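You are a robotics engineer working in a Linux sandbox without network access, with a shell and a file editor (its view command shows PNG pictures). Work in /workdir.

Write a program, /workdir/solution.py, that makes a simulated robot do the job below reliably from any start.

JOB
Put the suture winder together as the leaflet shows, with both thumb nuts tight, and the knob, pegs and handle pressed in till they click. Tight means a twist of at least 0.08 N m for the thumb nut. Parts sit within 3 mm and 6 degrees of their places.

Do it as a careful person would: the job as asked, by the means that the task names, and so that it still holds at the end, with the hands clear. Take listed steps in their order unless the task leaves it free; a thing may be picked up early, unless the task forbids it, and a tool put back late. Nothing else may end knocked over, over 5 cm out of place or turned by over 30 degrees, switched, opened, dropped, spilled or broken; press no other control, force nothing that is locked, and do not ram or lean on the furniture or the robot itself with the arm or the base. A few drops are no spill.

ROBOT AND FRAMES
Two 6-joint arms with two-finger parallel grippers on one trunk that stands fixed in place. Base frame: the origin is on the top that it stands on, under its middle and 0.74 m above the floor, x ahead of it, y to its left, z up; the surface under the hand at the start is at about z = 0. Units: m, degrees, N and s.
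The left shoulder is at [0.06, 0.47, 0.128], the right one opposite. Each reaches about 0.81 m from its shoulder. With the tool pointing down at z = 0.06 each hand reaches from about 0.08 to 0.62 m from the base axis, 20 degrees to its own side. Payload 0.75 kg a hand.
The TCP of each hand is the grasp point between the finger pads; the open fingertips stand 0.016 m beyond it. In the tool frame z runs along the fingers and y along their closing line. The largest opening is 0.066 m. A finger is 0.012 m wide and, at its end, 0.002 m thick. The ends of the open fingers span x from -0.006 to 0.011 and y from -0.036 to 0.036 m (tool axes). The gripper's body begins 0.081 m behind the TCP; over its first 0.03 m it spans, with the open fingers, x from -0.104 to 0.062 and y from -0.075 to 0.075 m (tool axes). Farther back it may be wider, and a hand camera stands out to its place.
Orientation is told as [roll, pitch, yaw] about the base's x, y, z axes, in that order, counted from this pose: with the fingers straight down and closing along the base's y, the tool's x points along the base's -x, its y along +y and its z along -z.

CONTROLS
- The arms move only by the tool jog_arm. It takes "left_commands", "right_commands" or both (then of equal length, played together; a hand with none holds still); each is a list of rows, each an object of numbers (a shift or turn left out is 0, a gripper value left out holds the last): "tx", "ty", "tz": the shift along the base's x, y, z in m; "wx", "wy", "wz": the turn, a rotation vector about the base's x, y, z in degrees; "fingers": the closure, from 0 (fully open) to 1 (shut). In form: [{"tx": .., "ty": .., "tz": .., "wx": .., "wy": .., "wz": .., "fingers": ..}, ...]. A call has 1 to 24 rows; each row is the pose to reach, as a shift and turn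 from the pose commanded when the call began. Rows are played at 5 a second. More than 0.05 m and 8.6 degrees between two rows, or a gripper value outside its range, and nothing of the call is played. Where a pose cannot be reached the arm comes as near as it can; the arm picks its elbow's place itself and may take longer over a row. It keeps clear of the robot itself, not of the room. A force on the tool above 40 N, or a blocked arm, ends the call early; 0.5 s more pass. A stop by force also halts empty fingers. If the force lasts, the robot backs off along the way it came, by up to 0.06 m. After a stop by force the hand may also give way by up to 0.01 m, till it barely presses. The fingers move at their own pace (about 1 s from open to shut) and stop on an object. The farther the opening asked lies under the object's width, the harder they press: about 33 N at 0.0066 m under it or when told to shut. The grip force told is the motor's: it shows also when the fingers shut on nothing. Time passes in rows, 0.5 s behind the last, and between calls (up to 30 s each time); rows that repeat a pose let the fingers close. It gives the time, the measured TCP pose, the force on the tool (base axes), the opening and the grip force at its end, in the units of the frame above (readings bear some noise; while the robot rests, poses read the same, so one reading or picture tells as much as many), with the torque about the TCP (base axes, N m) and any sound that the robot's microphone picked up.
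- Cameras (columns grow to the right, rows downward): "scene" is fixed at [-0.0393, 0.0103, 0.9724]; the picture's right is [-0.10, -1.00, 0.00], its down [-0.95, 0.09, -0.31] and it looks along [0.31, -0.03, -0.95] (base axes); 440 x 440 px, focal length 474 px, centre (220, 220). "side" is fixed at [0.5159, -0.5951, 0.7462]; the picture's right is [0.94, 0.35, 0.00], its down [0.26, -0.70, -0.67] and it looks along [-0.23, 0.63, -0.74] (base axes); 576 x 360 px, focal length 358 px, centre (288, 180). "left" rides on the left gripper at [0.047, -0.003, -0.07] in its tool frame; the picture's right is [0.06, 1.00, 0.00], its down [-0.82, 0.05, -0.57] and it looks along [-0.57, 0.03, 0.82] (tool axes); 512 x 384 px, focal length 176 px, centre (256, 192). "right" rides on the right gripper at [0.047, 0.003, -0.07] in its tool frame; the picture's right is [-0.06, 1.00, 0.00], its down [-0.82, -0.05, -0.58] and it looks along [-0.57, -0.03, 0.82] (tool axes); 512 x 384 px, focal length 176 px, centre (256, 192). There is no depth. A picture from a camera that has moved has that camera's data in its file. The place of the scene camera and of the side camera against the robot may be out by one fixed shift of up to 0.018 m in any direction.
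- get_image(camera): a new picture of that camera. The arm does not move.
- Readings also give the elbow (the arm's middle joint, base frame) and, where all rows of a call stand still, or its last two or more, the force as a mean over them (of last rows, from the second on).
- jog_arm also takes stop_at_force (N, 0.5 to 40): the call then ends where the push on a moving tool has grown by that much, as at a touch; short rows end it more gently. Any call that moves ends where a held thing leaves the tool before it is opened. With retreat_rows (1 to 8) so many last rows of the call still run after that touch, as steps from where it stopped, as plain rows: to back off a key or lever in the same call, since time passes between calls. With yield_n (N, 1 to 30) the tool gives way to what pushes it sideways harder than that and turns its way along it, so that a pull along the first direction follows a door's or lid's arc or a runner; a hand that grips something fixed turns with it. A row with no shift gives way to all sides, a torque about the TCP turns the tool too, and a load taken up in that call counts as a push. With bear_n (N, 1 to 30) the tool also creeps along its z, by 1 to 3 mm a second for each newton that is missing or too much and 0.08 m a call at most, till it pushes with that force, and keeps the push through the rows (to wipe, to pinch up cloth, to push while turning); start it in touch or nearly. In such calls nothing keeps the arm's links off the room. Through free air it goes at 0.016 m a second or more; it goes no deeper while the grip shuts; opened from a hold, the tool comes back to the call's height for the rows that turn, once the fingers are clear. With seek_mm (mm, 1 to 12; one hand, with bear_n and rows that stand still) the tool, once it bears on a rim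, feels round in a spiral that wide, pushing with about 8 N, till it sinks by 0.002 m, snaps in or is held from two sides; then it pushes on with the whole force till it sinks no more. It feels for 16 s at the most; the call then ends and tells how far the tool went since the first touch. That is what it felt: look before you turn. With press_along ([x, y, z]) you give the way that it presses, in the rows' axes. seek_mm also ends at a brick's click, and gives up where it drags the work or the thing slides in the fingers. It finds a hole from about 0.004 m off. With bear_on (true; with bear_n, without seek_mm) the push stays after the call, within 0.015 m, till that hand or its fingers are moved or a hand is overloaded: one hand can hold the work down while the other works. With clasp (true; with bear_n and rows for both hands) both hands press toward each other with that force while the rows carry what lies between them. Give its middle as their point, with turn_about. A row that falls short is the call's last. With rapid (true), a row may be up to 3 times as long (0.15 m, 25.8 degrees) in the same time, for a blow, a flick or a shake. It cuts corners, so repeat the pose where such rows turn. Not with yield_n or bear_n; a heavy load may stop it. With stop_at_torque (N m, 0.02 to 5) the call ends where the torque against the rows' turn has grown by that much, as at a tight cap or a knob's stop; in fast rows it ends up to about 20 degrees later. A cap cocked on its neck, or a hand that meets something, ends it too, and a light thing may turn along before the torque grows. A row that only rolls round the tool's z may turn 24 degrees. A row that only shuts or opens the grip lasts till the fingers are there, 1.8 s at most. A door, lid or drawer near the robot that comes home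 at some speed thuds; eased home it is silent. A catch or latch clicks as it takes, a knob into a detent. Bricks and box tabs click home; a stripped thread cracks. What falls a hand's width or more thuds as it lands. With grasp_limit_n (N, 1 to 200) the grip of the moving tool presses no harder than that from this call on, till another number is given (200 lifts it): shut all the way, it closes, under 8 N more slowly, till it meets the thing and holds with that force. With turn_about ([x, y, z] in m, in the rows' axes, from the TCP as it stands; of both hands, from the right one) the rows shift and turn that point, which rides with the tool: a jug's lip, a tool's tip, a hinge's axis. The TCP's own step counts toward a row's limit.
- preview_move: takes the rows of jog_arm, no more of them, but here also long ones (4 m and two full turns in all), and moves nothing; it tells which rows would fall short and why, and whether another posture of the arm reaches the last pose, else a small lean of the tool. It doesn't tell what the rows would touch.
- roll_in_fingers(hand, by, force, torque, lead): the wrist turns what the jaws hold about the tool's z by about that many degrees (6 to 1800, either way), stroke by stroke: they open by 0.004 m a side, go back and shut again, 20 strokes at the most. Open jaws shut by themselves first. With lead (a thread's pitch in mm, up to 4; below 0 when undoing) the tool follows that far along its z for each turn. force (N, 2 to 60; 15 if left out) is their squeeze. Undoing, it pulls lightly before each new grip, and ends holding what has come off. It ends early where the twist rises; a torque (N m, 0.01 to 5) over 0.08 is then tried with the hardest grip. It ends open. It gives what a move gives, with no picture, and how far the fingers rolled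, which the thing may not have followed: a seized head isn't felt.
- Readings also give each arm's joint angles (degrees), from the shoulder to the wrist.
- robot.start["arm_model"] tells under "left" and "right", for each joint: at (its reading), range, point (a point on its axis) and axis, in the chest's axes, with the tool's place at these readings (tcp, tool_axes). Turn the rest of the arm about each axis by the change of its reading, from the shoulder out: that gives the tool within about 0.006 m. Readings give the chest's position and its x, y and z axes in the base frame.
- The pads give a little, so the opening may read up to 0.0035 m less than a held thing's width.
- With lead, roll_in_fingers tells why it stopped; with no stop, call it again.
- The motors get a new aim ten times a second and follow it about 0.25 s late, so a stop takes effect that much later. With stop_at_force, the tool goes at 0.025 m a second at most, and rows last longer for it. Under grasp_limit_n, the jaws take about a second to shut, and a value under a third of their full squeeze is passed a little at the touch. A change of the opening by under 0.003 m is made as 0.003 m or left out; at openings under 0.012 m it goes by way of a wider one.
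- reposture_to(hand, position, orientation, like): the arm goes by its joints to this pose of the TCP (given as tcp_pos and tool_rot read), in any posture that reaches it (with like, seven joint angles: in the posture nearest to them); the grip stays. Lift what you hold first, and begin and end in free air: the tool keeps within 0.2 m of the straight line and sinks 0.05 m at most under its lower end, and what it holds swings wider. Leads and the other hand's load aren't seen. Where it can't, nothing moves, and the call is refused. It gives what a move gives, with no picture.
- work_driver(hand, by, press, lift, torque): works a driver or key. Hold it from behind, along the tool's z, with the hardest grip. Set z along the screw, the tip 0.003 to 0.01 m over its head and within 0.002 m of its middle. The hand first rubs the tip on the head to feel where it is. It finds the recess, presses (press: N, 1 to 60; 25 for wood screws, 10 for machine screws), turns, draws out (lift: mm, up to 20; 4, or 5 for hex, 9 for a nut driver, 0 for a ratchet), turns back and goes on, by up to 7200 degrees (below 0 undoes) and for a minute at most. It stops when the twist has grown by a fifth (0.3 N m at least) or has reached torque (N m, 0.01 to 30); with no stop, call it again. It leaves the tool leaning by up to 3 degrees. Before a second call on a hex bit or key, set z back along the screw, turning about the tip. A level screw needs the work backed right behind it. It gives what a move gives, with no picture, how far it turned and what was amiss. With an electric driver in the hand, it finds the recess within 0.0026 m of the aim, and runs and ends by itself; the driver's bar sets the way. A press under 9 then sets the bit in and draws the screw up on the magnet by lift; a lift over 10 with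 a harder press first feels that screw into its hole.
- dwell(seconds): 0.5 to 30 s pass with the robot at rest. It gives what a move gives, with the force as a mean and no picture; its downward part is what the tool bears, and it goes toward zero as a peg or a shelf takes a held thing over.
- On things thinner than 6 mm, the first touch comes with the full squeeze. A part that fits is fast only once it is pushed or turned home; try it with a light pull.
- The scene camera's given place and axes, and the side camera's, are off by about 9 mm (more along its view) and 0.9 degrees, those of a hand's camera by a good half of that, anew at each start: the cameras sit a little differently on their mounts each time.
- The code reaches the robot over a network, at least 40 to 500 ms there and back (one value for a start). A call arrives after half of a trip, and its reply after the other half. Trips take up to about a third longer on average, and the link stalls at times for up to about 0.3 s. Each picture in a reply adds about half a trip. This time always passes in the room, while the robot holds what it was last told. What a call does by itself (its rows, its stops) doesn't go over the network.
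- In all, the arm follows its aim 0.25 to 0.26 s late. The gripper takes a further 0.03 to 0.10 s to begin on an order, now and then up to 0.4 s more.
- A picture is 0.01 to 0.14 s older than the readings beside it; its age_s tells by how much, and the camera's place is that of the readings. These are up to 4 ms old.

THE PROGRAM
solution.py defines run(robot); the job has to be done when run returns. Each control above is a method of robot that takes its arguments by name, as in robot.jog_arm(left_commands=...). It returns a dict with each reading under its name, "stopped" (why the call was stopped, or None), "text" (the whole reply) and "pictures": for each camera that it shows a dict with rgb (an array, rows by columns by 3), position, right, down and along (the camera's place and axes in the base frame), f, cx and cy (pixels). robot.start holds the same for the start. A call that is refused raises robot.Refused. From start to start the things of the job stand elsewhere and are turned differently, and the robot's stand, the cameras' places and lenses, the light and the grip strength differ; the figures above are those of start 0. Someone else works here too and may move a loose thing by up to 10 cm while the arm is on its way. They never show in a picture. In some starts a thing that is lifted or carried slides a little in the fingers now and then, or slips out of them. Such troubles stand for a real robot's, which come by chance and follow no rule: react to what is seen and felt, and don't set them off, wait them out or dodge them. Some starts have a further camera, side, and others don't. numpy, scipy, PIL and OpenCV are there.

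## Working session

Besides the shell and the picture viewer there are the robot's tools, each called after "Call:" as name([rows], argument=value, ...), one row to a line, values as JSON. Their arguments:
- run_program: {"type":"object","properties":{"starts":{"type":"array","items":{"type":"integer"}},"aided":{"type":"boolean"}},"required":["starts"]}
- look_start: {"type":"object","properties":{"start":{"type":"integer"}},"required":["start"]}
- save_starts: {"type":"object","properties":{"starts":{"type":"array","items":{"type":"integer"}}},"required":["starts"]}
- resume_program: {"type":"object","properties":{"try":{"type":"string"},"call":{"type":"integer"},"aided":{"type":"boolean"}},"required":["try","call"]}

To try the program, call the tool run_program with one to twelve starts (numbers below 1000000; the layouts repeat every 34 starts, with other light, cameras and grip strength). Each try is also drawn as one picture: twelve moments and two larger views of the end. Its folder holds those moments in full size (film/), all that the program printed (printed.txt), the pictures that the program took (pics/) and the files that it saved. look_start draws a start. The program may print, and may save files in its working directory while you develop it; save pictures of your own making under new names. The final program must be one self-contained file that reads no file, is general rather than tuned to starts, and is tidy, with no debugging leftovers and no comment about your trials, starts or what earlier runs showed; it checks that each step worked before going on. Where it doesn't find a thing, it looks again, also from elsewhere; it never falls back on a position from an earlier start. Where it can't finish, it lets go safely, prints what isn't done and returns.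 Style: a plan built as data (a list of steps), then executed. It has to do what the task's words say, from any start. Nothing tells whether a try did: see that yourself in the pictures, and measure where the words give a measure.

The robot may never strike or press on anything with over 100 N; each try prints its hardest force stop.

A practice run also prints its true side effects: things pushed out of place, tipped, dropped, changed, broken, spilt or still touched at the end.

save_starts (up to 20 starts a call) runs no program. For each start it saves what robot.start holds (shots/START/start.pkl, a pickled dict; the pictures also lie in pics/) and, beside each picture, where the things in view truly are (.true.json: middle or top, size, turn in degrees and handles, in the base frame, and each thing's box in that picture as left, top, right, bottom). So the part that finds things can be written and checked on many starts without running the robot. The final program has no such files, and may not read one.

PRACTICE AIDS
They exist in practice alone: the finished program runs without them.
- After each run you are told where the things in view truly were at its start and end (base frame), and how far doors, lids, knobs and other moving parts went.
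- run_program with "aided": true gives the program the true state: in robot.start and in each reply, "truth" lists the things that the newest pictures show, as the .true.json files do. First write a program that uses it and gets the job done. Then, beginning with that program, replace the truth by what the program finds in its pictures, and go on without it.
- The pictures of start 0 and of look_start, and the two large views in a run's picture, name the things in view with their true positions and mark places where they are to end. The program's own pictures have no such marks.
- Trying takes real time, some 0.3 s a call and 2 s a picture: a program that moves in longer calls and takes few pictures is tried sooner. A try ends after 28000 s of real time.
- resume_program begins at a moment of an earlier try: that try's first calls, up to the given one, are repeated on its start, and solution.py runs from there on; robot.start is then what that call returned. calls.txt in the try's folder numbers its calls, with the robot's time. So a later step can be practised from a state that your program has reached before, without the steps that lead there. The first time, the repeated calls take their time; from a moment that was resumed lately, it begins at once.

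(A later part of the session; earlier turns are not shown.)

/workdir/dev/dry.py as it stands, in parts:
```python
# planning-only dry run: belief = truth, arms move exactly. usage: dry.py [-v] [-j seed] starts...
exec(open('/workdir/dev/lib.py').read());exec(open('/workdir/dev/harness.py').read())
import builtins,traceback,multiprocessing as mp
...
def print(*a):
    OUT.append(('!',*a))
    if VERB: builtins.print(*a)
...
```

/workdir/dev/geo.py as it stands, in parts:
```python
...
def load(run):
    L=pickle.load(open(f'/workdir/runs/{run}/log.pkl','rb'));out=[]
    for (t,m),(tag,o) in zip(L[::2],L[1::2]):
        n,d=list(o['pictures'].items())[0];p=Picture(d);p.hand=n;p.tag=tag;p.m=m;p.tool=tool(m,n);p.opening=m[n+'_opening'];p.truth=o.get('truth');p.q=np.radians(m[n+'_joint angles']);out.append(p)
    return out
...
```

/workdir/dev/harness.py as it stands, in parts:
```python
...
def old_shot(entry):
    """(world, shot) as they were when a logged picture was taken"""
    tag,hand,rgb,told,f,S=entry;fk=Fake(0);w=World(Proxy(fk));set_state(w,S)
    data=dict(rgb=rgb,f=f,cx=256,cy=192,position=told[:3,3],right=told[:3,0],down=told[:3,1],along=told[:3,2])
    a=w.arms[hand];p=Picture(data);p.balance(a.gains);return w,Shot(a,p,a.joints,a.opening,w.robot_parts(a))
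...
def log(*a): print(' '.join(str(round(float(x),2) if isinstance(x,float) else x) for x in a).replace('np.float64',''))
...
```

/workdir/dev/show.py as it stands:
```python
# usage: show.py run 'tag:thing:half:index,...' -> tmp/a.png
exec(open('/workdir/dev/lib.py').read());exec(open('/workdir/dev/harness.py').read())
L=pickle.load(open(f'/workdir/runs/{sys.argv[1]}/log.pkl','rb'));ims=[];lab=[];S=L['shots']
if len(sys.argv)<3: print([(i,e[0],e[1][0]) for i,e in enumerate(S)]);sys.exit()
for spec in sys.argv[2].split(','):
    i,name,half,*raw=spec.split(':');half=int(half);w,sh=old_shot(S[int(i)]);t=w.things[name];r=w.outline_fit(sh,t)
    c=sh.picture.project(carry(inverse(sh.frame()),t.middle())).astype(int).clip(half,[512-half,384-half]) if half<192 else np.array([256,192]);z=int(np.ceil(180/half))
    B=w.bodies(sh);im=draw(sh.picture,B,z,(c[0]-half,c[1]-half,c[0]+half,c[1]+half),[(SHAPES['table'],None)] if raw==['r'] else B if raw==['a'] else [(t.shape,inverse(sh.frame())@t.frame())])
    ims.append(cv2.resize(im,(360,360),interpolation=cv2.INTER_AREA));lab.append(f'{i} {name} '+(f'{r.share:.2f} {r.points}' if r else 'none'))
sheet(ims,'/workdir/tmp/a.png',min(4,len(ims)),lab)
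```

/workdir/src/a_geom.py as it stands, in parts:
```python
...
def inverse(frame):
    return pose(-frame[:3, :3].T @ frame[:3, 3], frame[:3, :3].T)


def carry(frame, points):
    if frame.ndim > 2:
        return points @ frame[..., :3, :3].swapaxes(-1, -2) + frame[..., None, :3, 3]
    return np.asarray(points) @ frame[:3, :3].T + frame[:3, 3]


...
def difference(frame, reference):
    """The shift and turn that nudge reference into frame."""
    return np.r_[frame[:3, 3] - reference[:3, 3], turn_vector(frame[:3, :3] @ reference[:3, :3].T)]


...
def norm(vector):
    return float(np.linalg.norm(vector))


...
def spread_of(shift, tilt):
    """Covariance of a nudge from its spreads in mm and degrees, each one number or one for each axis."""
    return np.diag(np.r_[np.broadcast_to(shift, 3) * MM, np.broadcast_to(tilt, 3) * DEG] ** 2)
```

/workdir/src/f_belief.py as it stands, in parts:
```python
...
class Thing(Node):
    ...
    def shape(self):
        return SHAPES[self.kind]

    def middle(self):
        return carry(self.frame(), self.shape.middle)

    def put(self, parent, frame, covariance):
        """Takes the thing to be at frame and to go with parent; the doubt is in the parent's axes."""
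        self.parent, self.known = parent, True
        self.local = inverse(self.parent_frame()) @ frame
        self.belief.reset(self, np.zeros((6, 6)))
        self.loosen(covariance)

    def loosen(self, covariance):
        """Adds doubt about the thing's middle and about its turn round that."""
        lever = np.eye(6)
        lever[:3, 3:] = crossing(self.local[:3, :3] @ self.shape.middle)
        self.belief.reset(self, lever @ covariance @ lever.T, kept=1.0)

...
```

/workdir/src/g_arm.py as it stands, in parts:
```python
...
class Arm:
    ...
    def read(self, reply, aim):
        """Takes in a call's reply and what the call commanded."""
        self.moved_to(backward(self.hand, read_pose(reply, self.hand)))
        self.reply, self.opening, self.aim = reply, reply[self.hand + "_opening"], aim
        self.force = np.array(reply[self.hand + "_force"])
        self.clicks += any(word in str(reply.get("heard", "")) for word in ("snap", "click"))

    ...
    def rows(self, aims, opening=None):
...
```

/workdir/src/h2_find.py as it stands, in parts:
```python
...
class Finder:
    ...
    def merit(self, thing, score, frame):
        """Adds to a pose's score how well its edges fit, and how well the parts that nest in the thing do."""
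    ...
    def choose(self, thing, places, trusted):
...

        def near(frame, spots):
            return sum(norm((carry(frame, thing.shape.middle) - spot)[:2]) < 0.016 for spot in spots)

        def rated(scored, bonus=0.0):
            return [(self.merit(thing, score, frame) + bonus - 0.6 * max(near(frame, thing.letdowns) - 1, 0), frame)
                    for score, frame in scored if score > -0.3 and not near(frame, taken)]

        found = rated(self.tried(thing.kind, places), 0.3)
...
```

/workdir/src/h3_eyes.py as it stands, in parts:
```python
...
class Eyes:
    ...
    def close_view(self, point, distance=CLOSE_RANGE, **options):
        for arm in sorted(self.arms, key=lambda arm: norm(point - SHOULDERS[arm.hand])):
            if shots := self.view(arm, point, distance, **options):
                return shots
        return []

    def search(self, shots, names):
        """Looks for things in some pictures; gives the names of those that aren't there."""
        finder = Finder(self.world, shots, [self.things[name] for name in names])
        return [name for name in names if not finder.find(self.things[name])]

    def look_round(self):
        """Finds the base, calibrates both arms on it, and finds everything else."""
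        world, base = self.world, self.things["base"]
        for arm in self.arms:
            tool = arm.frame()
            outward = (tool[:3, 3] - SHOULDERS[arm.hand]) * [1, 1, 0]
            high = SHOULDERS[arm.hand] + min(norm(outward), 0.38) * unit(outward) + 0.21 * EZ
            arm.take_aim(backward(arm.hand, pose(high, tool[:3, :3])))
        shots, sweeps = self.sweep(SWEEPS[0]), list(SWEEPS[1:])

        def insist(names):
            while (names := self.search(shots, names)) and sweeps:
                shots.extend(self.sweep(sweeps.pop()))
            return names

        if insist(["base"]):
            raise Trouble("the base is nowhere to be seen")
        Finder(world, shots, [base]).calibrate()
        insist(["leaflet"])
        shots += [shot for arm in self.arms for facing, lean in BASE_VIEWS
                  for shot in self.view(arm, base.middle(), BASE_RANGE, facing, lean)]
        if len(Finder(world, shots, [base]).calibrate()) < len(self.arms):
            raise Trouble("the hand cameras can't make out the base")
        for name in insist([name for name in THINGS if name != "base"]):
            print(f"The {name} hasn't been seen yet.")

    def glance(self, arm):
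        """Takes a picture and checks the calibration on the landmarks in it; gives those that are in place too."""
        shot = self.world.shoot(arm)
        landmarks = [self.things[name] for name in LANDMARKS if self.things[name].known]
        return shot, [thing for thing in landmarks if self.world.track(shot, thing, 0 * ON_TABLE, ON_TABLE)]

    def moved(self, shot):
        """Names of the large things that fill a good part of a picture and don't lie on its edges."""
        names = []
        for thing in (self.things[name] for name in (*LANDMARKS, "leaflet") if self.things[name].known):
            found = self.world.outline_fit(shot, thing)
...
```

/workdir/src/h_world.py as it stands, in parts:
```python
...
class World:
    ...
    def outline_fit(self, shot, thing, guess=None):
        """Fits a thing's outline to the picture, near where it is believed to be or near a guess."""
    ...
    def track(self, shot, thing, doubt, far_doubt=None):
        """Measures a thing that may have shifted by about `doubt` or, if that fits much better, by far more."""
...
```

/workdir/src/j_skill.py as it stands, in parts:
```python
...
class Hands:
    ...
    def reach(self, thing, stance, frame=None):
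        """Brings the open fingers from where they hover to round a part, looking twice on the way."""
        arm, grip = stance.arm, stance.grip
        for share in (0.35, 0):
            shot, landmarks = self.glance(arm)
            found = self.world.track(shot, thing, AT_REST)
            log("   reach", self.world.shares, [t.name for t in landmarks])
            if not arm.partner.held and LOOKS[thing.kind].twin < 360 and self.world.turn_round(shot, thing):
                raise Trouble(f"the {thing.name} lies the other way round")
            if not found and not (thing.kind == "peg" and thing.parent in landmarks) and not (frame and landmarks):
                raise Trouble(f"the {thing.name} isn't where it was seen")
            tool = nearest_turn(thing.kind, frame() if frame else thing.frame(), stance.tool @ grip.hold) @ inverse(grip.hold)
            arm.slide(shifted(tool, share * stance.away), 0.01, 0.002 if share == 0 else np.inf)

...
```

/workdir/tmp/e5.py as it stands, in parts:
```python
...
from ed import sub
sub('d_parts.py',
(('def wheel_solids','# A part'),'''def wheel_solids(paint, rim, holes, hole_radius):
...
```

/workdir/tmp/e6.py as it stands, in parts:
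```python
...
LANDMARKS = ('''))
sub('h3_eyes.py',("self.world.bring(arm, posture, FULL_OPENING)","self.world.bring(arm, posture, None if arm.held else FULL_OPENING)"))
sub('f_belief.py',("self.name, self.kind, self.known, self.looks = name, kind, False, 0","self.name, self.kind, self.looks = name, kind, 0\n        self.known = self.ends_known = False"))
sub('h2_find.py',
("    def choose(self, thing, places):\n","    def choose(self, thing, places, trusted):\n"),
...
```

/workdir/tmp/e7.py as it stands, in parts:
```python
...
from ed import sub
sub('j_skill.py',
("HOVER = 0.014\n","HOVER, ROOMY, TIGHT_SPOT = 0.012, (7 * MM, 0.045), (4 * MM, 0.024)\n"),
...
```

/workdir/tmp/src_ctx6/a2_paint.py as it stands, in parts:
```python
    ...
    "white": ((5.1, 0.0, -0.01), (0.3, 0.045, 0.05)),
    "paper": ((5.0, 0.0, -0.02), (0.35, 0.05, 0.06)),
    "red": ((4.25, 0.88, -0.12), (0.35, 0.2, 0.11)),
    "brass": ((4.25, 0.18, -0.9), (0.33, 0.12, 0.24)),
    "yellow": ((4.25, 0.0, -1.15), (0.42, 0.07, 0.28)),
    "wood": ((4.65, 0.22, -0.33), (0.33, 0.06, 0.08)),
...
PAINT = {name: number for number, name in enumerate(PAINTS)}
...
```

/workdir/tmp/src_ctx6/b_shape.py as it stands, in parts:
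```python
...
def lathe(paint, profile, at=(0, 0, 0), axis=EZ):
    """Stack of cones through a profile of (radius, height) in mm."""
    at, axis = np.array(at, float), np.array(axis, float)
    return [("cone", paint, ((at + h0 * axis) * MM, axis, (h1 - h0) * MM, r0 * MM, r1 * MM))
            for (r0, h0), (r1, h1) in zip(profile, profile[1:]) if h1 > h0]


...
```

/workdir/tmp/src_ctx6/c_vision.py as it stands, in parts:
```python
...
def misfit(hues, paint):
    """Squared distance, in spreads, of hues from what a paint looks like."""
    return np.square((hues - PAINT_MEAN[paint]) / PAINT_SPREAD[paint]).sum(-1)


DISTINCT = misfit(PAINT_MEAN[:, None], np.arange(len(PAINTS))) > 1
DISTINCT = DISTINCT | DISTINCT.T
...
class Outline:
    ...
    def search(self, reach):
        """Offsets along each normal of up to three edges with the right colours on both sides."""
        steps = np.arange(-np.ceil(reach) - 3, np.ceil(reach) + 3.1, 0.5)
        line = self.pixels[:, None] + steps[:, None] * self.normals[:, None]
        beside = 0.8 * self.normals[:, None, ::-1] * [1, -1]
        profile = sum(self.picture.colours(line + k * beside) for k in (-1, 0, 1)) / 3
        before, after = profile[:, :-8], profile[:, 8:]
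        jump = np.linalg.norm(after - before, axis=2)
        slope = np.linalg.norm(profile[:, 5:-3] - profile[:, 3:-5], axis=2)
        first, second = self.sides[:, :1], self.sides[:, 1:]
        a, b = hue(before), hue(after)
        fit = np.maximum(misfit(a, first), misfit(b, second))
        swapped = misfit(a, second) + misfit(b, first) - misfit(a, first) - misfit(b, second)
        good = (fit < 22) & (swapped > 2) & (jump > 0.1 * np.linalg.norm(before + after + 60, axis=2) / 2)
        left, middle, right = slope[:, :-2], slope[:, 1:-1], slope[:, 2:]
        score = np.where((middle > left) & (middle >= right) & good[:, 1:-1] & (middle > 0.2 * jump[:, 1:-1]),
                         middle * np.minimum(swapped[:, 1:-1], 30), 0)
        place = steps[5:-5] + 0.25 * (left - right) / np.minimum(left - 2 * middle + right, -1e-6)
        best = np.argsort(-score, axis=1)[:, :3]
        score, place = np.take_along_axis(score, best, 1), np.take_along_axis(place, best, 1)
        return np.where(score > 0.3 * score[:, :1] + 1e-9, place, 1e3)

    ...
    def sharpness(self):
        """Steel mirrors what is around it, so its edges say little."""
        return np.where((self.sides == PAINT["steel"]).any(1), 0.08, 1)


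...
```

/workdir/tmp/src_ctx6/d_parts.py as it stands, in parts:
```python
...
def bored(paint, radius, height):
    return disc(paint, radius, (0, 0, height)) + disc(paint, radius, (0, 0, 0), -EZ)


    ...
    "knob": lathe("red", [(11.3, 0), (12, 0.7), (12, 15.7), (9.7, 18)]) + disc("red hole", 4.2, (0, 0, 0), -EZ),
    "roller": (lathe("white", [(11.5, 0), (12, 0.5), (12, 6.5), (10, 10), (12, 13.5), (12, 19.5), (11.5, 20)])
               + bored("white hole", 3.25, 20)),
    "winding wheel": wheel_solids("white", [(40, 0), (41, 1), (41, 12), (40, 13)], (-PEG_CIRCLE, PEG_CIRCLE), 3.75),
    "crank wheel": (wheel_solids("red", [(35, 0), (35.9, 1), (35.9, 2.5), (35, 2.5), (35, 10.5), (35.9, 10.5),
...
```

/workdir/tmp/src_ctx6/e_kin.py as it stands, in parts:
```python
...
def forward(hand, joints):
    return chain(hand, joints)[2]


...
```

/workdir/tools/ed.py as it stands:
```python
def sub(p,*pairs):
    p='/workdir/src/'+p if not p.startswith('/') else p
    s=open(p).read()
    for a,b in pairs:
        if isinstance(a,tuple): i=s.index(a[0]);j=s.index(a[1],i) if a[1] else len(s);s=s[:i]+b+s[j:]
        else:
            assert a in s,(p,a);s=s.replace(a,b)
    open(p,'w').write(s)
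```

```bash
cd /workdir; cat > tmp/e.py <<'EOF'
exec(open('/workdir/tools/ed.py').read())
sub('a2_paint.py',('''    "yellow":''','''    "glare": ((5.4, 0.04, -0.35), (0.2, 0.07, 0.25)),
    "yellow":'''))
sub('c_vision.py',
('''DISTINCT = misfit(''','''def gleaming_misfit(hues, paint):
    """The misfit, allowing for brass that mirrors the light."""
    return np.minimum(misfit(hues, paint), np.where(paint == PAINT["brass"], misfit(hues, PAINT["glare"]) + 2, np.inf))


DISTINCT = misfit('''),
('''        fit = np.maximum(misfit(a, first), misfit(b, second))
        swapped = misfit(a, second) + misfit(b, first) - misfit(a, first) - misfit(b, second)
        good = (fit < 22) &''','''        misfits = np.array([gleaming_misfit(a, first), gleaming_misfit(b, second)])
        swapped = gleaming_misfit(a, second) + gleaming_misfit(b, first) - misfits.sum(0)
        good = (misfits.max(0) < 22) &'''))
sub('f_belief.py',('''    def put(self, parent''','''    def letdowns_at(self, frame):
        """How often a hand has set out for the thing at about this pose since it was last taken."""
        return sum(norm(carry(frame, self.shape.middle) - spot) < 0.016 for spot in self.letdowns)

    def put(self, parent'''))
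sub('h2_find.py',
('''        def near(frame, spots):
            return sum(norm((carry(frame, thing.shape.middle) - spot)[:2]) < 0.016 for spot in spots)

''',''),
('''            return [(self.merit(thing, score, frame) + bonus - 0.6 * max(near(frame, thing.letdowns) - 1, 0), frame)
                    for score, frame in scored if score > -0.3 and not near(frame, taken)]
''','''            return [(self.merit(thing, score, frame) + bonus - 0.6 * max(thing.letdowns_at(frame) - 1, 0), frame)
                    for score, frame in scored if score > -0.3
                    and all(norm((carry(frame, thing.shape.middle) - spot)[:2]) > 0.016 for spot in taken)]
'''))
sub('j_skill.py',
('''            if not found and not (thing.kind == "peg" and thing.parent in landmarks) and not (frame and landmarks):
''','''            confirmed = thing.parent in landmarks if thing.kind == "peg" else thing.letdowns_at(thing.frame()) > 1
            if not (found or confirmed or (frame and landmarks)):
'''))
sub('h3_eyes.py',
('''            print(f"The {name} hasn't been seen yet.")
''','''            print(f"The {name} hasn't been seen yet.")
        self.find_pegs()

    def find_pegs(self):
        """The pegs are thin and mirror what is round them, so their block gets a closer look."""
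        block = self.things["block"]
        shots = [shot for facing in (-90, 0) * block.known
                 for shot in self.close_view(block.middle() + 0.03 * EZ, 0.19, facing=facing)]
        for shot in shots:
            self.world.track(shot, block, 0.2 * ON_TABLE)
        self.search(shots, [name for name, kind in THINGS.items() if kind == "peg"])
'''))
EOF
python3 tmp/e.py; python3 dev/show.py 031_start21 '70:first nut:30,71:first nut:30,73:first nut:30' 2>&1 | tail -3; grep -B14 "slid off" runs/031_start19/dev.txt | cut -c1-150;  grep -A12 "== mount second peg" runs/031_start19/dev.txt | cut -c1-150; grep "^find.*peg" runs/031_start19/dev.txt | head -3 | cut -c1-150; grep -B14 -A3 "squarely" runs/031_start20/dev.txt | cut -c1-150; grep -A8 "== mount second nut" runs/031_start25/dev.txt | cut -c1-150
```

```text
   stroke 4.6 None
   closed 21.1 23.8
   stroke 3.74 None
   closed 21.1 24.1
   stroke 2.89 None
   closed 20.7 23.7
   stroke 2.03 None
   closed 20.7 24.0
   stroke 1.18 None
   closed 20.3 24.1
   stroke 0.32 None
   closed 20.7 23.3
   stroke -0.53 None
   closed 21.1 23.7
Mishap with the second nut: the fingers slid off the second nut.
== mount second peg call 549 shot 116 t 918 real 682
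   holes 3.0
find second peg 1 [(1.19,[342,-297,4]),(1.09,[315,-271,38]),(0.41,[319,-313,38])]
   plan inf None 
Mishap with the second peg: no hand can take the second peg where it lies.
   holes 0.0
find second peg 1 [(1.59,[343,-295,4]),(1.0,[321,-268,38]),(0.39,[325,-310,38])]
   plan inf None 
Mishap with the second peg: no hand can take the second peg where it lies.
   holes 0.0
find second peg 1 [(1.38,[320,-267,38]),(0.41,[342,-295,4]),(0.38,[317,-314,38])]
   plan 0.31 right 
   reach ((0.56), (0.62)) ['base', 'block']
find first peg 18 [(0.82,[320,-225,38]),(0.69,[322,-270,38]),(0.31,[327,-313,38])]
find second peg 18 [(0.74,[344,-296,4]),(0.73,[322,-270,38]),(0.43,[342,-232,4])]
find first peg 1 [(1.53,[319,-225,38]),(1.41,[320,-223,38]),(1.4,[320,-270,38])]
   in hand 0.94 [ 2.76  0.84  1.51  0.01 -0.11 -1.08] ['block']
   shifted base ((0.36), (0.85)) [-1.31  2.02  2.23  0.73  1.07 -0.43]
   seated? [0.03 3.08] 0.9
   seated? [0.03 3.08] 0.9
Done: mount the axle.
== mount knob call 126 shot 34 t 260 real 235
find knob 1 [(1.82,[204,201,21]),(1.8,[204,202,21])]
   bracing 2.97 left
   plan 2.32 right 
   reach 0.91 ['rest']
   ends [0.94 0.67]
   reach 0.95 ['rest']
   ends [0.93 0.67]
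   closed 28.4 28.2
Mishap with the knob: the fingers didn't shut squarely on the knob.
find knob 1 [(2.14,[203,203,21]),(2.14,[203,203,22])]
   bracing 2.6 right
   plan 1.73 left 
== mount second nut call 393 shot 83 t 688 real 473
find second nut 1 [(1.68,[360,36,11]),(1.56,[363,37,6]),(1.27,[360,35,11])]
   seated? [-35.91 161.71] 90.06
   plan inf None 
Mishap with the second nut: no hand can take the second nut where it lies.
find second nut 1 [(1.52,[360,37,6]),(1.2,[360,34,11]),(1.14,[359,34,11])]
   seated? [-46.62 155.31] 0.07
   plan 0.48 left 
   reach ((0.6), (0.58)) ['base']
```

```bash
cd /workdir; grep -B28 -A12 "doesn't click" runs/031_start21/dev.txt | cut -c1-150; grep -B22 -A3 "sticks" runs/031_start24/dev.txt | cut -c1-150;  grep -B8 -A8 "slipped" runs/031_start25/dev.txt | cut -c1-150
```

```text
   reach 0.82 ['base', 'rest']
   ends [0.79 0.67]
   reach 0.8 ['rest']
   ends [0.75 0.6 ]
   closed 22.9 25.1
   in hand 0.82 [-2.2  -0.1  -0.51  0.27 -0.99  0.29] ['rest']
   reach 0.89 ['base', 'rest']
   reach 0.96 ['base', 'rest']
   closed 22.6 24.5
   in hand 0.82 [-2.52 -0.17 -0.    0.55 -1.27  0.59] ['base', 'rest']
   in hand ((0.74), (0.74)) [-2.3  -0.23 -0.09  0.66 -0.23  0.7 ] ['base', 'rest']
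   feed short 13.3 off 5.4 F [ -9. -12.   3.] op 22.9 
   feed short 12.2 off 5.0 F [ -6. -14.   4.] op 22.9 
   feed short 10.8 off 5.8 F [-12. -22.   5.] op 22.9 
   feed short 10.4 off 5.8 F [ -9. -19.   4.] op 22.6 
   feed short 8.8 off 6.7 F [ -7. -18.   5.] op 22.9 
   shifted rest ((0.75), (0.96)) [-5.53  1.05 -1.06  0.09  0.55 -0.04]
   in hand ((0.71), (0.82)) [-2.12 -0.16 -0.41  0.76  0.4   0.79] ['base', 'rest']
   >> time: 296.4 | the right tool went since the first touch: [-0.0005, 0.0067, -0.0056] | stopped in row 2 (right hand): it sank and bears again, or
   seek short 2.6 off 7.7 F [-4. -4. -1.] op 22.9 
   in hand ((0.59), (0.52)) [-1.92 -0.13 -0.63  0.82  1.74  0.81] ['base', 'rest']
   feed short 1.2 off 3.8 F [ 5.  3. -1.] op 22.9 
   feed short -0.6 off 0.3 F [-2. -5. -6.] op 22.9 
   press 4 0 short -0.6 off 0.7 F [-13. -21.   1.] op 22.9 
   press 8 0 short -1.6 off 0.5 F [-12. -24.   2.] op 22.6 
   press 12 0 short -1.7 off 0.5 F [ -7. -23.   1.] op 22.6 
   press 16 0 short -1.9 off 0.5 F [-12. -34.   3.] op 22.6 
   press 20 0 short -2.9 off 0.4 F [-6. -5. -3.] op 22.6 
Mishap with the knob: the knob doesn't click.
   bracing 1.65 left
   reach 0.8 ['base']
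   shifted rest ((0.32), (0.9)) [ 6.5   1.88  0.66 -0.02  0.03 -0.07]
   reach 0.9 ['base', 'rest']
   closed 22.6 25.2
   in hand ((0.63), (0.73)) [-0.95 -0.12 -1.71  0.95  2.57  0.93] ['base', 'rest']
   in hand ((0.79), (0.79)) [-0.54 -0.14 -2.03  0.91  2.96  0.9 ] ['base', 'rest']
   feed short 11.5 off 1.7 F [ -8. -10.   2.] op 22.6 
   feed short 6.0 off 1.2 F [ -8. -10.   0.] op 22.6 
   feed short 2.1 off 0.9 F [ -9. -10.   0.] op 22.6 
   feed short -0.7 off 1.7 F [-12. -17.   1.] op 22.6 
   press 4 0 short -0.9 off 1.8 F [-17. -26.   4.] op 22.6 
   seated? [1.36 0.08] 3.48
Done: mount the knob.
== mount roller call 180 shot 46 t 341 real 281
find roller 1 [(2.1,[190,89,10])]
   seated? [-52.54  91.12] 0.37
   plan 0.4 left 
   reach ((0.79), (0.9)) ['base', 'block']
   reach ((0.72), (0.73)) ['base', 'block']
   closed 22.8 33.4
   in hand ((0.64), (0.65)) [-3.52  0.14 -1.39 -0.46 -5.67  0.01] ['base', 'block']
   in hand 0.8 [-3.6   0.18 -1.4  -0.58 -6.13  0.01] ['base', 'rest']
   in hand ((0.8), (0.83)) [-3.83  0.17 -1.43 -0.56 -6.82  0.02] ['base', 'rest']
   feed short 26.8 off 0.7 F [ 0.  0. 12.] op 22.8 
   feed short 26.3 off 1.0 F [ 2. -4. 16.] op 22.8 
   feed short 25.7 off 1.5 F [ 4. -5. 19.] op 22.8 
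   feed short 25.6 off 1.5 F [ 5. -6. 18.] op 22.8 
   feed short 25.4 off 1.6 F [ 5. -6. 20.] op 22.8 
   in hand 0.83 [-2.87  0.19 -1.77 -0.56 -7.44  0.03] ['base', 'rest']
   >> time: 398.1 | the left tool went since the first touch: [0.0071, -0.0012, -0.0051]
   seek short 21.0 off 9.9 F [ 1. -3. -0.] op 22.5 
   shifted rest ((0.76), (0.96)) [-0.03 -0.96 -0.48  0.    0.03 -0.05]
   in hand 0.9 [ -1.46   0.23  -2.24  -0.57 -19.36   0.82] ['base', 'rest']
Mishap with the roller: the roller sticks.
   in hand 0.89 [ -1.3    0.25  -3.03  -0.53 -20.56   1.02] ['base', 'rest']
   in hand 0.87 [ -1.42   0.25  -3.48  -0.52 -21.56   1.06] ['base', 'rest']
   feed short 27.0 off 0.5 F [-0. -5. 17.] op 22.5 
== mount first nut call 278 shot 69 t 488 real 366
find first nut 1 [(1.84,[456,-61,6])]
   seated? [-46.74 213.64] 0.01
   plan 0.86 right 
   reach ((0.71), (0.7)) ['base']
   reach 0.81 []
   closed 20.7 32.5
   in hand ((0.73), (0.73)) [ 0.25 -0.06  0.17 -0.25  0.21  0.07] []
Mishap with the first nut: the first nut slipped out of the right hand.
find first nut 1 [(1.6,[353,16,6]),(0.82,[352,14,11]),(0.75,[355,13,11])]
find first nut 1 [(1.94,[354,12,6])]
   seated? [-46.59  89.62] 0.01
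   plan 0.58 left 
   reach ((0.63), (0.66)) ['base', 'rest']
   shifted base ((0.44), (1.0)) [ 1.57 -0.64 -0.44 -0.    0.04 -0.07]
   reach 0.9 ['base', 'rest']
   closed 20.7 32.8
```

```bash
cd /workdir; python3 dev/show.py 031_start24 '47:roller:40,48:roller:40,49:roller:60,50:roller:60:a,51:roller:60:a,52:roller:60:a,53:roller:60:a,55:roller:60:a' 2>&1 | tail -3; grep -A14 "roller sticks" runs/031_start24/dev.txt | tail -12 | cut -c1-150
```

```text
   feed short 27.0 off 0.5 F [-0. -5. 17.] op 22.5 
   feed short 26.5 off 0.6 F [-3.  0. 17.] op 22.5 
   feed short 26.3 off 1.7 F [-1.  4.  8.] op 22.5 
   feed short 18.8 off 1.9 F [ 4. -1.  6.] op 22.5 
   feed short 17.6 off 1.8 F [-2.  9.  8.] op 22.5 
   feed short 16.8 off 1.6 F [-2.  8. 14.] op 22.5 
   feed short 16.3 off 1.5 F [-2.  8. 11.] op 22.5 
   feed short 14.5 off 1.4 F [ 0.  3. 14.] op 22.5 
   in hand 0.99 [ -2.3    0.2   -4.24  -0.68 -23.76   0.68] ['base', 'rest']
   >> time: 425.9 | the left tool went since the first touch: [-0.0004, -0.0002, -0.0136] | stopped in row 2 (left hand): it sank and bears again, or 
   seek short 0.4 off 0.8 F [ 0. -1. -1.] op 22.5 
   in hand 0.9 [ -3.05   0.14  -4.97  -0.78 -23.23   0.55] ['base', 'rest']
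```

View /workdir/tmp/a.png

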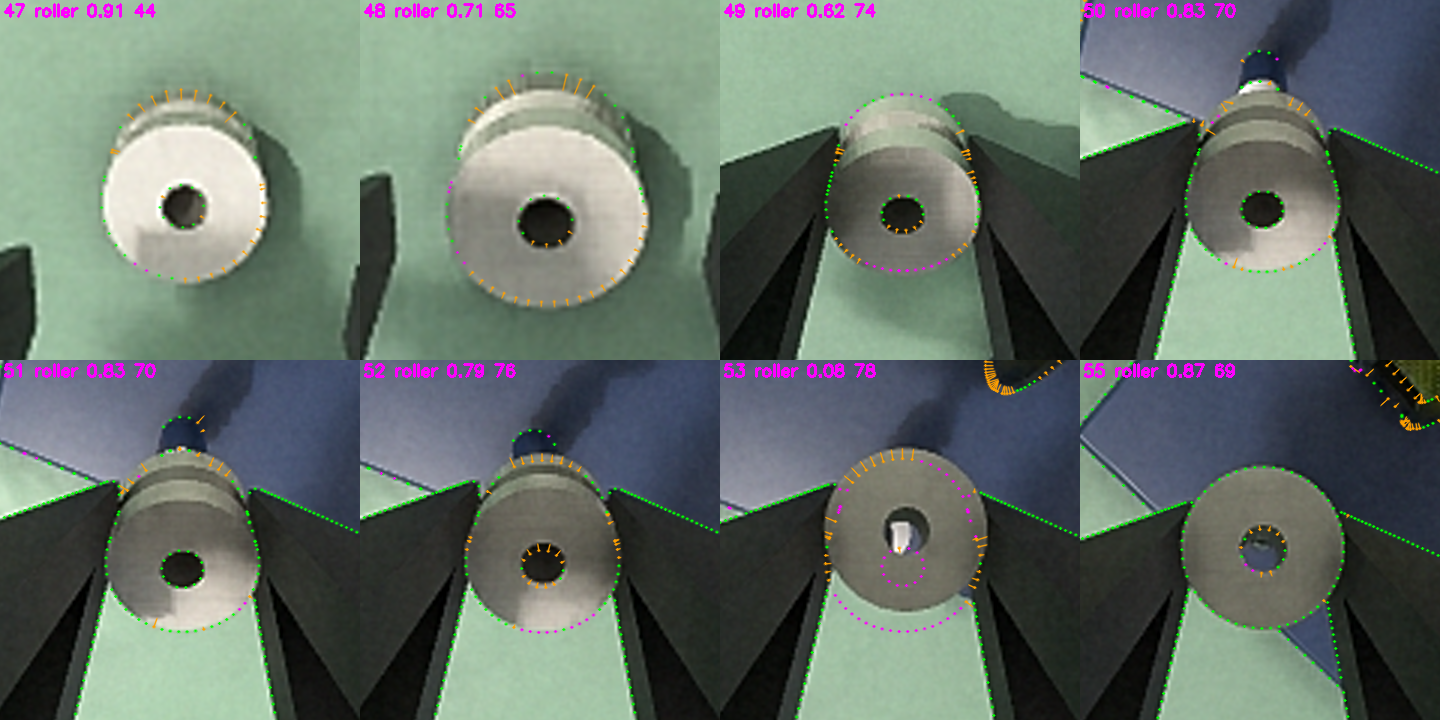

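```bash
cd /workdir; cat > tools/stat.py <<'EOF'
import re,sys,glob,collections
D=collections.defaultdict(list)
for p in sorted(sum((glob.glob(f'/workdir/runs/{r}_start*/dev.txt') for r in sys.argv[1:]),[])):
    for sec in open(p).read().split('== mount ')[1:]:
        name=sec.split(' call')[0];pre=sec.split('   feed')[0];h=re.findall(r'in hand.*?\[(.*?)\]',pre)
        if not h or '   feed' not in sec: continue
        v=[float(x) for x in h[-1].split()];sec=sec.split('== tighten')[0]
        D[name.replace('first ','').replace('second ','')].append('%.0f/%.0f%s'%(v[0],v[4],'S'*sec.count('   seek')+'!'*sec.count('Mishap')))
for k,v in D.items(): print(k,' '.join(v))
EOF
python3 tools/stat.py 030 031 | cut -c1-420
```

```text
reel -0/-0 -0/0 1/-0 1/0 -4/0 -0/0 1/0 -0/-0 2/-1 -0/0 -0/1 -0/-0S -0/-0 0/-0 0/-0 0/0 1/-0 -1/-0 -0/-0 -1/0 -1/0 1/0 0/-0 0/-0
axle -0/0 -1/-0 -1/1 -1/0 -0/1 0/-0 -1/-2 1/-0 0/1 -0/-0 -2/-0 -1/-1 -0/1 -0/-0 0/-0 0/-1 1/0 1/1S 1/1 -1/-1 -2/0 -1/1 1/-1 1/-1
knob -2/-2! -0/1 2/1 1/0 0/2S 1/2 -1/1 -1/1 1/1 -1/1S -0/-1 -2/0 0/-0 1/-1 -1/1 -0/2 -1/-0 2/1S! -2/-0S! 0/1S 1/9 2/2 -1/2 7/7
roller 1/1S 0/-2 0/1 3/1SS! 0/-1S 0/1 2/1 -0/0 6/0S -3/-3 -2/-0 -1/0S 1/-0 -2/-5S 2/1 2/-1 1/-3 1/0 0/1 -2/-0S -4/-7SS! 1/1 -2/-2 -1/1
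winding wheel 0/-0S 0/-0! -0/-1 1/-0 -1/-1 1/-0S 1/-0 1/-0 2/-0 -1/0 0/-1 -1/-1S 2/1S -1/-1 1/-1S! 0/-0 -0/-0 -1/-0 -0/-1 0/-1 0/-0 -2/-1 -1/-1 -1/-0S
crank wheel 1/0S 0/0 -1/-1 -2/-1 1/-0 0/-1 1/-0 1/-0 -2/0 -0/0 1/0 -0/0S 1/0 -0/-1 -3/0 -0/-0 -0/-0 1/-1 1/-1 -1/-1 1/0 1/0 0/-1 1/-1S
nut -0/-4 1/1 -2/-2 -2/-1 -2/-5 -0/-1! -3/-1 -0/-0 0/-2 -1/2 -1/-0 0/1! -0/-0! 1/0S -1/0 1/1 -0/6 0/2 -1/-1 -1/-0 1/0 1/0 0/0 2/0 0/-5 2/0 -0/1 -2/1 1/0 -0/1 -2/-3 -1/1! -0/-3 0/0 1/1 -1/-4 -0/-0 2/-0 0/1 -0/-1! -1/-2 0/-3! 3/0! -0/-4 -1/-1 -2/-5 -1/2
handle -0/-1S -0/-1 0/-1 0/0 -2/0 -0/-2S -4/-1 -1/-2 -2/-2 0/-1 -0/0 -1/-1 -1/-0S -1/-1 1/-0 -1/-2 -0/-3 -1/-1 -1/-1S 1/0 -0/-1 -1/-1 -1/-0
peg -3/0 -1/-0 -1/-0 0/0 -1/-1 -2/-1 -1/-2 1/0 -1/-0 -2/-0 0/-0 -1/0 0/0 -2/0 -1/-1 -2/-1 0/0 -1/0 -1/-1 -0/-0 -0/0 0/0 -0/0 -1/0 -2/-1 -1/-1 -1/-0 1/0 -0/-0 -0/0 -1/0!! 1/0 1/0 -1/-1 -1/-0 -1/0 -1/-1 1/0 -0/-0 1/0 1/0 -0/0 -1/0 0/0 1/0
```

```bash
cd /workdir; cat src/b_shape.py
```

```text
# ---------------------------------------------------------------- solids and their outlines

LINE, CIRCLE, FLANK = range(3)


def hull(paint, points):
    """Convex solid through points (mm)."""
    return [("hull", paint, np.array(points, float) * MM)]


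def box(paint, xs, ys, zs, rounding=0.0):
    corners = []
    for signs in itertools.product((0, 1), repeat=3):
        corner = np.array([span[s] for span, s in zip((xs, ys, zs), signs)], float)
        inward = rounding * (1 - 2 * np.array(signs))
        ways = np.vstack([np.eye(3), (1 - np.eye(3)) / np.sqrt(2)])
        corners += list(corner + inward * (1 - ways)) if rounding else [corner]
    return hull(paint, corners)


def lathe(paint, profile, at=(0, 0, 0), axis=EZ):
    """Stack of cones through a profile of (radius, height) in mm."""
    at, axis = np.array(at, float), np.array(axis, float)
    return [("cone", paint, ((at + h0 * axis) * MM, axis, (h1 - h0) * MM, r0 * MM, r1 * MM))
            for (r0, h0), (r1, h1) in zip(profile, profile[1:]) if h1 > h0]


def disc(paint, radius, at, axis=EZ):
    """A round patch on a face, such as the mouth of a hole."""
    return lathe(paint, [(radius, 0), (radius, 0.03)], at, axis)


class Shape:
    """A union of convex solids that can be hit by rays and can list the edges a camera may see."""

    def __init__(self, solids):
        self.solids = solids
        planes, starts, hull_paints, cones, cone_paints, edges, extent = [], [], [], [], [], [], []
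        for kind, paint, data in solids:
            paint = PAINT[paint]
            if kind == "hull":
                mesh = ConvexHull(data)
                starts.append(len(planes))
                planes += list(np.unique(mesh.equations.round(7), axis=0))
                hull_paints.append(paint)
                extent += list(data)
                edges += [(LINE, paint, 0, 0, *data[a], *data[b], *EX, *EY) for a, b in self.creases(mesh)]
                continue
            foot, axis, length, r0, r1 = data
            head = foot + axis * length
            across = unit(np.cross(axis, EY if abs(axis[1]) < 0.9 else EX))
            frame = (*across, *np.cross(axis, across))
            cones.append((*foot, *axis, length, r0, (r1 - r0) / length))
            cone_paints.append(paint)
            extent += [end + s * r * np.sqrt(1 - axis.clip(-1, 1) ** 2) for end, r in ((foot, r0), (head, r1))
                       for s in (-1, 1)]
            edges.append((CIRCLE, paint, r1, r1, *head, *head, *frame))
            if length > 0.2 * MM:
                edges.append((CIRCLE, paint, r0, r0, *foot, *foot, *frame))
                edges += [(FLANK + side, paint, r0, r1, *foot, *head, *frame) for side in (0, 1)]
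        self.planes, self.starts = np.array(planes, np.float32), starts
        self.cones = np.array(cones)
        self.paints = np.array(hull_paints + cone_paints)
        edges = np.array(edges)
        self.edges = edges[np.sort(np.unique(edges.round(7), axis=0, return_index=True)[1])]
        self.low, self.high = np.min(extent, 0), np.max(extent, 0)
        self.middle, self.radius = (self.low + self.high) / 2, norm(self.high - self.low) / 2

    @staticmethod
    def creases(mesh):
        found = set()
        for face, corners in enumerate(mesh.simplices):
            for k, other in enumerate(mesh.neighbors[face]):
                if mesh.equations[face, :3] @ mesh.equations[other, :3] < 0.998:
                    found.add(tuple(sorted(np.delete(corners, k))))
        return sorted(found)

    @functools.cache
    def skin(self, spacing):
        """Points on the solids' faces, about `spacing` apart, and the paint of each."""
        points, paints = [], []
        for kind, paint, data in self.solids:
            if kind == "hull":
                found = []
                for a, b, c in data[ConvexHull(data).simplices]:
                    count = int(max(norm(a - b), norm(b - c), norm(c - a)) / spacing) + 2
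                    u, v = np.mgrid[:count, :count].reshape(2, -1, 1) / (count - 1)
                    found.append((a + u * (b - a) + v * (c - a))[(u + v)[:, 0] < 1.001])
            else:
                foot, axis, length, r0, r1 = data
                corners, found = np.array([(0, 0), (r0, 0), (r1, length), (0, length)]), []
                for a, b in zip(corners, corners[1:]):
                    for radius, height in np.linspace(a, b, int(norm(b - a) / spacing) + 2):
                        angles = np.linspace(0, 2 * np.pi, int(2 * np.pi * radius / spacing) + 2)
                        ring = rz(angles) @ [radius, 0, height]
                        found.append(foot + ring @ align(EZ, axis).T)
            points.append(np.vstack(found))
            paints += [PAINT[paint]] * len(points[-1])
        points = np.vstack(points)
        distinct = np.unique((points / (0.75 * spacing)).round(), axis=0, return_index=True)[1]
        return points[distinct], np.array(paints)[distinct]

    def hit(self, origin, rays):
        """Depth and paint where each ray from origin first meets the shape (depth inf for a miss)."""
        depths = []
        with np.errstate(all="ignore"):
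            if self.starts:
                slope = rays.astype(np.float32) @ self.planes[:, :3].T
                cross = -(self.planes[:, :3] @ origin.astype(np.float32) + self.planes[:, 3]) / slope
                enter = np.maximum.reduceat(np.where(slope < 0, cross, 0), self.starts, axis=1)
                leave = np.minimum.reduceat(np.where(slope >= 0, cross, np.inf), self.starts, axis=1)
                depths.append(np.where((enter < leave) & (enter > 0), enter, np.inf))
            if len(self.cones):
                start, axis = origin - self.cones[:, :3], self.cones[:, 3:6]
                length, r0, taper = self.cones[:, 6:].T
                height, climb = (start * axis).sum(1), rays @ axis.T
                radius, growth = r0 + taper * height, taper * climb
                a = (rays ** 2).sum(1)[:, None] - climb ** 2 - growth ** 2
                b = rays @ start.T - height * climb - radius * growth
                c = (start ** 2).sum(1) - height ** 2 - radius ** 2
                root = np.sqrt(b * b - a * c)
                first, second = (-b - root) / a, (-b + root) / a
                low, high = -height / climb, (length - height) / climb
                enter = np.maximum(np.minimum(low, high), np.where((a > 0) | (growth > 0), first, -np.inf))
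                leave = np.minimum(np.maximum(low, high), np.where((a > 0) | (growth < 0), second, np.inf))
                depths.append(np.where((enter < leave) & (enter > 0), enter, np.inf))
        depths = np.hstack(depths)
        nearest = depths.argmin(1)
        return depths[np.arange(len(rays)), nearest], self.paints[nearest]

    def sample(self, eye, step):
        """Edge number, angle and run of points about `step` radians apart as seen from eye."""
        kind, r0, r1 = self.edges[:, 0], self.edges[:, 2], self.edges[:, 3]
        foot, head, across, beside = np.split(self.edges[:, 4:], 4, axis=1)
        run, to_eye = head - foot, eye - foot
        length = np.linalg.norm(run, axis=1) + 1e-12
        along = (to_eye * run).sum(1) / length
        distance = np.linalg.norm(to_eye - run * (along / length).clip(0, 1)[:, None], axis=1)
        u, v = (to_eye * across).sum(1), (to_eye * beside).sum(1)
        grazing = (r0 + (r1 - r0) / length * along) / (np.hypot(u, v) + 1e-12)
        flank = np.arctan2(v, u) + np.where(kind == FLANK, 1, -1) * np.arccos(grazing.clip(-1, 1))
        count = np.where(kind == CIRCLE, np.maximum(12, 2 * np.pi * r0 / (step * distance)),
                         np.minimum(length / (step * distance) + 0.5, 70)).astype(int)
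        count[(kind >= FLANK) & (abs(grazing) >= 1)] = 0
        edge = np.repeat(np.arange(len(count)), count)
        share = (np.arange(len(edge)) - np.repeat(np.cumsum(count) - count, count) + 0.5) / count[edge]
        return edge, np.where(kind[edge] == CIRCLE, 2 * np.pi * share, flank[edge]), share

    def points(self, edge, angle, share):
        """Places and tangents of sampled edge points."""
        rows = self.edges[edge]
        r0, r1 = rows[:, 2:3], rows[:, 3:4]
        foot, head, across, beside = np.split(rows[:, 4:], 4, axis=1)
        cos, sin, share = np.cos(angle)[:, None], np.sin(angle)[:, None], share[:, None]
        radial = cos * across + sin * beside
        tangent = np.where(rows[:, :1] == CIRCLE, cos * beside - sin * across, head - foot + (r1 - r0) * radial)
        return foot + share * (head - foot) + (r0 + share * (r1 - r0)) * radial, tangent


class Balls:
    """Balls (x, y, z, radius) that hide whatever is behind them."""

    middle, radius = np.zeros(3), np.inf

    def __init__(self, balls):
        self.balls = balls

    def hit(self, origin, rays):
        middles, squares = self.balls[:, :3] - origin, (rays ** 2).sum(1)[:, None]
        along = rays @ middles.T
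        inside = along ** 2 - squares * ((middles ** 2).sum(1) - self.balls[:, 3] ** 2)
        depth = np.where((inside > 0) & (along > 0), along / squares, np.inf).min(1)
        return depth, np.full(len(rays), PAINT["mask"])
```

```bash
cd /workdir; cat > tmp/ro.py <<'EOF'
import glob
exec(open('/workdir/dev/lib.py').read());exec(open('/workdir/dev/harness.py').read())
name=sys.argv[1].replace('_',' ');tilt=float(sys.argv[2]);rows=[]
for p in sorted(glob.glob('/workdir/runs/03[01]_start*/log.pkl')):
    S=[e for e in pickle.load(open(p,'rb'))['shots'] if e[0]==name]
    k=next((i for i,e in enumerate(S) if e[5]['things'][name][1] in SIDES),None)
    if k is None or k<2: continue
    out=[];base=S[k][5]['things'][name][2]
    for e in S[k-2:k+3]:
        w,sh=old_shot(e);t=w.things[name]
        if t.parent in w.arms.values():
            t.put(t.parent,t.parent.frame()@base,spread_of((1.5,.3,1.2),(.7,tilt,.7)));f=w.outline_fit(sh,t)
            d=difference(inverse(t.parent.frame())@sh.frame()@f.frame,base);out.append((d[0]/MM,d[4]/DEG,f.share))
        else:
            t.loosen(spread_of((2,2,.2),(.1,.1,1)));f=w.outline_fit(sh,t);F=sh.frame()@f.frame
            tool=forward(e[1],S[k][5]['arms'][e[1]]['rest']['joints']+S[k][5]['arms'][e[1]]['err'])
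            out.append((*carry(inverse(t.frame()),F[:3,3])[:0],(sh.arm.frame()[:3,0]@(F[:3,3]-t.frame()[:3,3]))/MM,0,f.share))
    rows.append(out)
    if '-v' in sys.argv: print(p[14:25],' | '.join('%5.1f %5.1f %.2f'%o for o in out))
R=np.array([r for r in rows if len(r)==5]);print('share',R[:,:,2].mean(0),R[:,:,2].min(0),'in-hand x rms',R[:,2:,0].std(),'scatter',R[:,2:,0].std(1).mean(),'tilt rms',np.sqrt((R[:,2:,1]**2).mean()))
EOF
export OMP_NUM_THREADS=1 OPENBLAS_NUM_THREADS=1; python3 tmp/ro.py roller 3 & python3 tmp/ro.py roller 1; wait; cat > tmp/e.py <<'EOF'
exec(open('/workdir/tools/ed.py').read())
sub('a2_paint.py',('''    "paper":''','''    "gloss": ((5.0, -0.06, -0.03), (0.35, 0.1, 0.1)),
    "paper":'''))
sub('d_parts.py',(('''    "roller": (lathe(''','''    "winding wheel": wheel'''),'''    "roller": (lathe("gloss", [(11.5, 0), (12, 0.5), (12, 6.5), (10, 10), (12, 13.5), (12, 19.3)])
               + lathe("white", [(12, 19.3), (12, 19.5), (11.5, 20)]) + bored("white hole", 3.25, 20)),
'''))
sub('c_vision.py',('''"""Steel mirrors what is around it, so its edges say little."""
        return np.where((self.sides == PAINT["steel"]).any(1), 0.08, 1)''','''"""Steel and glossy sides mirror what is around them, so their edges say little."""
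        return np.where(np.isin(self.sides, (PAINT["steel"], PAINT["gloss"])).any(1), 0.08, 1)'''))
EOF
python3 tmp/e.py; python3 tmp/ro.py roller 1 -v
```

```text
share [0.89 0.84 0.79 0.87 0.88] [0.74 0.65 0.43 0.72 0.63] in-hand x rms 1.1533854245021768 scatter 0.14718984908229937 tilt rms 0.5556384903687887
share [0.89 0.84 0.79 0.88 0.88] [0.74 0.65 0.43 0.69 0.61] in-hand x rms 1.234795917000427 scatter 0.2363657882077009 tilt rms 1.2606978020940227
030_start0/  -1.5   0.0 0.96 |   0.1   0.0 0.97 |   1.0  -0.4 0.80 |   1.0  -0.5 0.85 |   1.1  -0.5 0.86
030_start11   0.5   0.0 0.86 |   0.5   0.0 0.96 |   0.4  -1.0 0.96 |   0.4  -1.4 0.91 |   0.3  -1.4 0.93
030_start14  -0.7   0.0 1.00 |  -0.2   0.0 0.97 |   0.3  -0.0 0.93 |   0.1   0.2 0.89 |   0.0   0.2 0.88
030_start15   0.1   0.0 0.98 |   0.3   0.0 0.89 |   2.2  -0.3 0.93 |   2.2  -0.3 0.90 |   2.1  -0.4 0.89
030_start17   0.6   0.0 0.90 |   0.4   0.0 0.93 |   0.5  -0.6 0.88 |   0.7  -0.8 0.79 |   0.6  -0.7 0.69
030_start23  -0.3   0.0 1.00 |  -0.1   0.0 0.92 |  -0.8   0.1 0.78 |  -0.7   0.0 0.95 |  -0.7  -0.0 0.97
030_start26  -1.5   0.0 0.95 |   0.1   0.0 0.77 |   1.0  -0.3 0.83 |   0.9  -0.3 0.89 |   0.9  -0.3 0.93
030_start4/   1.1   0.0 1.00 |   0.2   0.0 0.99 |  -1.6  -0.9 0.89 |  -1.6  -1.1 0.93 |  -1.6  -1.1 0.96
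030_start5/   1.3   0.0 0.98 |   0.6   0.0 0.94 |   0.4  -0.1 0.89 |   0.5  -0.0 0.96 |   0.5  -0.0 0.96
030_start6/   0.2   0.0 0.98 |   0.8   0.0 0.95 |  -1.1  -0.5 0.85 |  -1.1  -0.9 0.93 |  -1.1  -1.0 0.93
030_start7/   0.1   0.0 0.89 |   0.0   0.0 0.92 |  -1.1   0.0 0.92 |  -1.1  -0.1 0.96 |  -1.2   0.1 0.89
030_start9/   1.3   0.0 0.78 |   0.7   0.0 0.76 |  -0.8   0.4 0.93 |  -1.0   0.3 0.95 |  -1.0   0.3 0.92
031_start10   0.1   0.0 0.98 |   0.5   0.0 1.00 |   0.3   0.0 0.86 |   0.1   0.0 0.95 |   0.1  -0.1 0.97
031_start13   1.5   0.0 0.99 |   0.6   0.0 0.99 |  -1.0  -0.7 0.94 |  -0.9  -0.7 0.88 |  -0.9  -0.6 0.92
031_start16  -1.6   0.0 0.90 |  -0.4   0.0 0.98 |   0.8  -0.2 0.98 |   0.8   0.4 0.96 |   0.9   0.2 0.94
031_start18   0.4   0.0 0.97 |   0.6   0.0 0.95 |   0.4  -0.2 0.54 |   0.9  -0.8 0.93 |   0.8  -0.7 0.95
031_start19  -1.5   0.0 0.98 |   0.3   0.0 0.85 |   1.5  -0.4 0.59 |   1.8  -0.7 0.89 |   1.8  -0.6 0.96
031_start20   0.5   0.0 0.95 |   0.4   0.0 0.93 |   1.6  -0.6 0.94 |   1.5  -0.7 0.96 |   1.5  -0.7 0.97
031_start21   0.5   0.0 0.94 |   0.8   0.0 0.95 |   0.4  -0.4 0.97 |   0.3   0.2 0.91 |   0.3   0.2 0.92
031_start22  -0.1   0.0 0.97 |   0.4   0.0 0.90 |  -0.9  -0.1 0.79 |  -0.9   0.1 0.88 |  -0.9  -0.0 0.90
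031_start24   0.2   0.0 0.92 |   0.2   0.0 0.90 |  -0.1  -0.4 0.70 |  -0.1  -0.7 0.86 |  -0.1  -0.7 0.87
031_start25  -3.9   0.0 1.00 |   0.3   0.0 0.97 |   0.8  -0.2 0.98 |   0.6   0.0 0.97 |   0.6   0.0 1.00
031_start27   0.4   0.0 0.91 |   0.5   0.0 0.92 |  -0.9  -0.3 0.90 |  -0.8  -1.2 0.92 |  -0.8  -1.3 0.95
031_start8/   1.0   0.0 0.84 |   0.4   0.0 0.69 |   0.5   0.3 0.89 |  -0.0  -0.3 0.88 |   0.1  -0.2 0.89
share [0.94 0.92 0.86 0.91 0.92] [0.78 0.69 0.54 0.79 0.69] in-hand x rms 0.9775083875657377 scatter 0.0652870749645179 tilt rms 0.563788936319062
```

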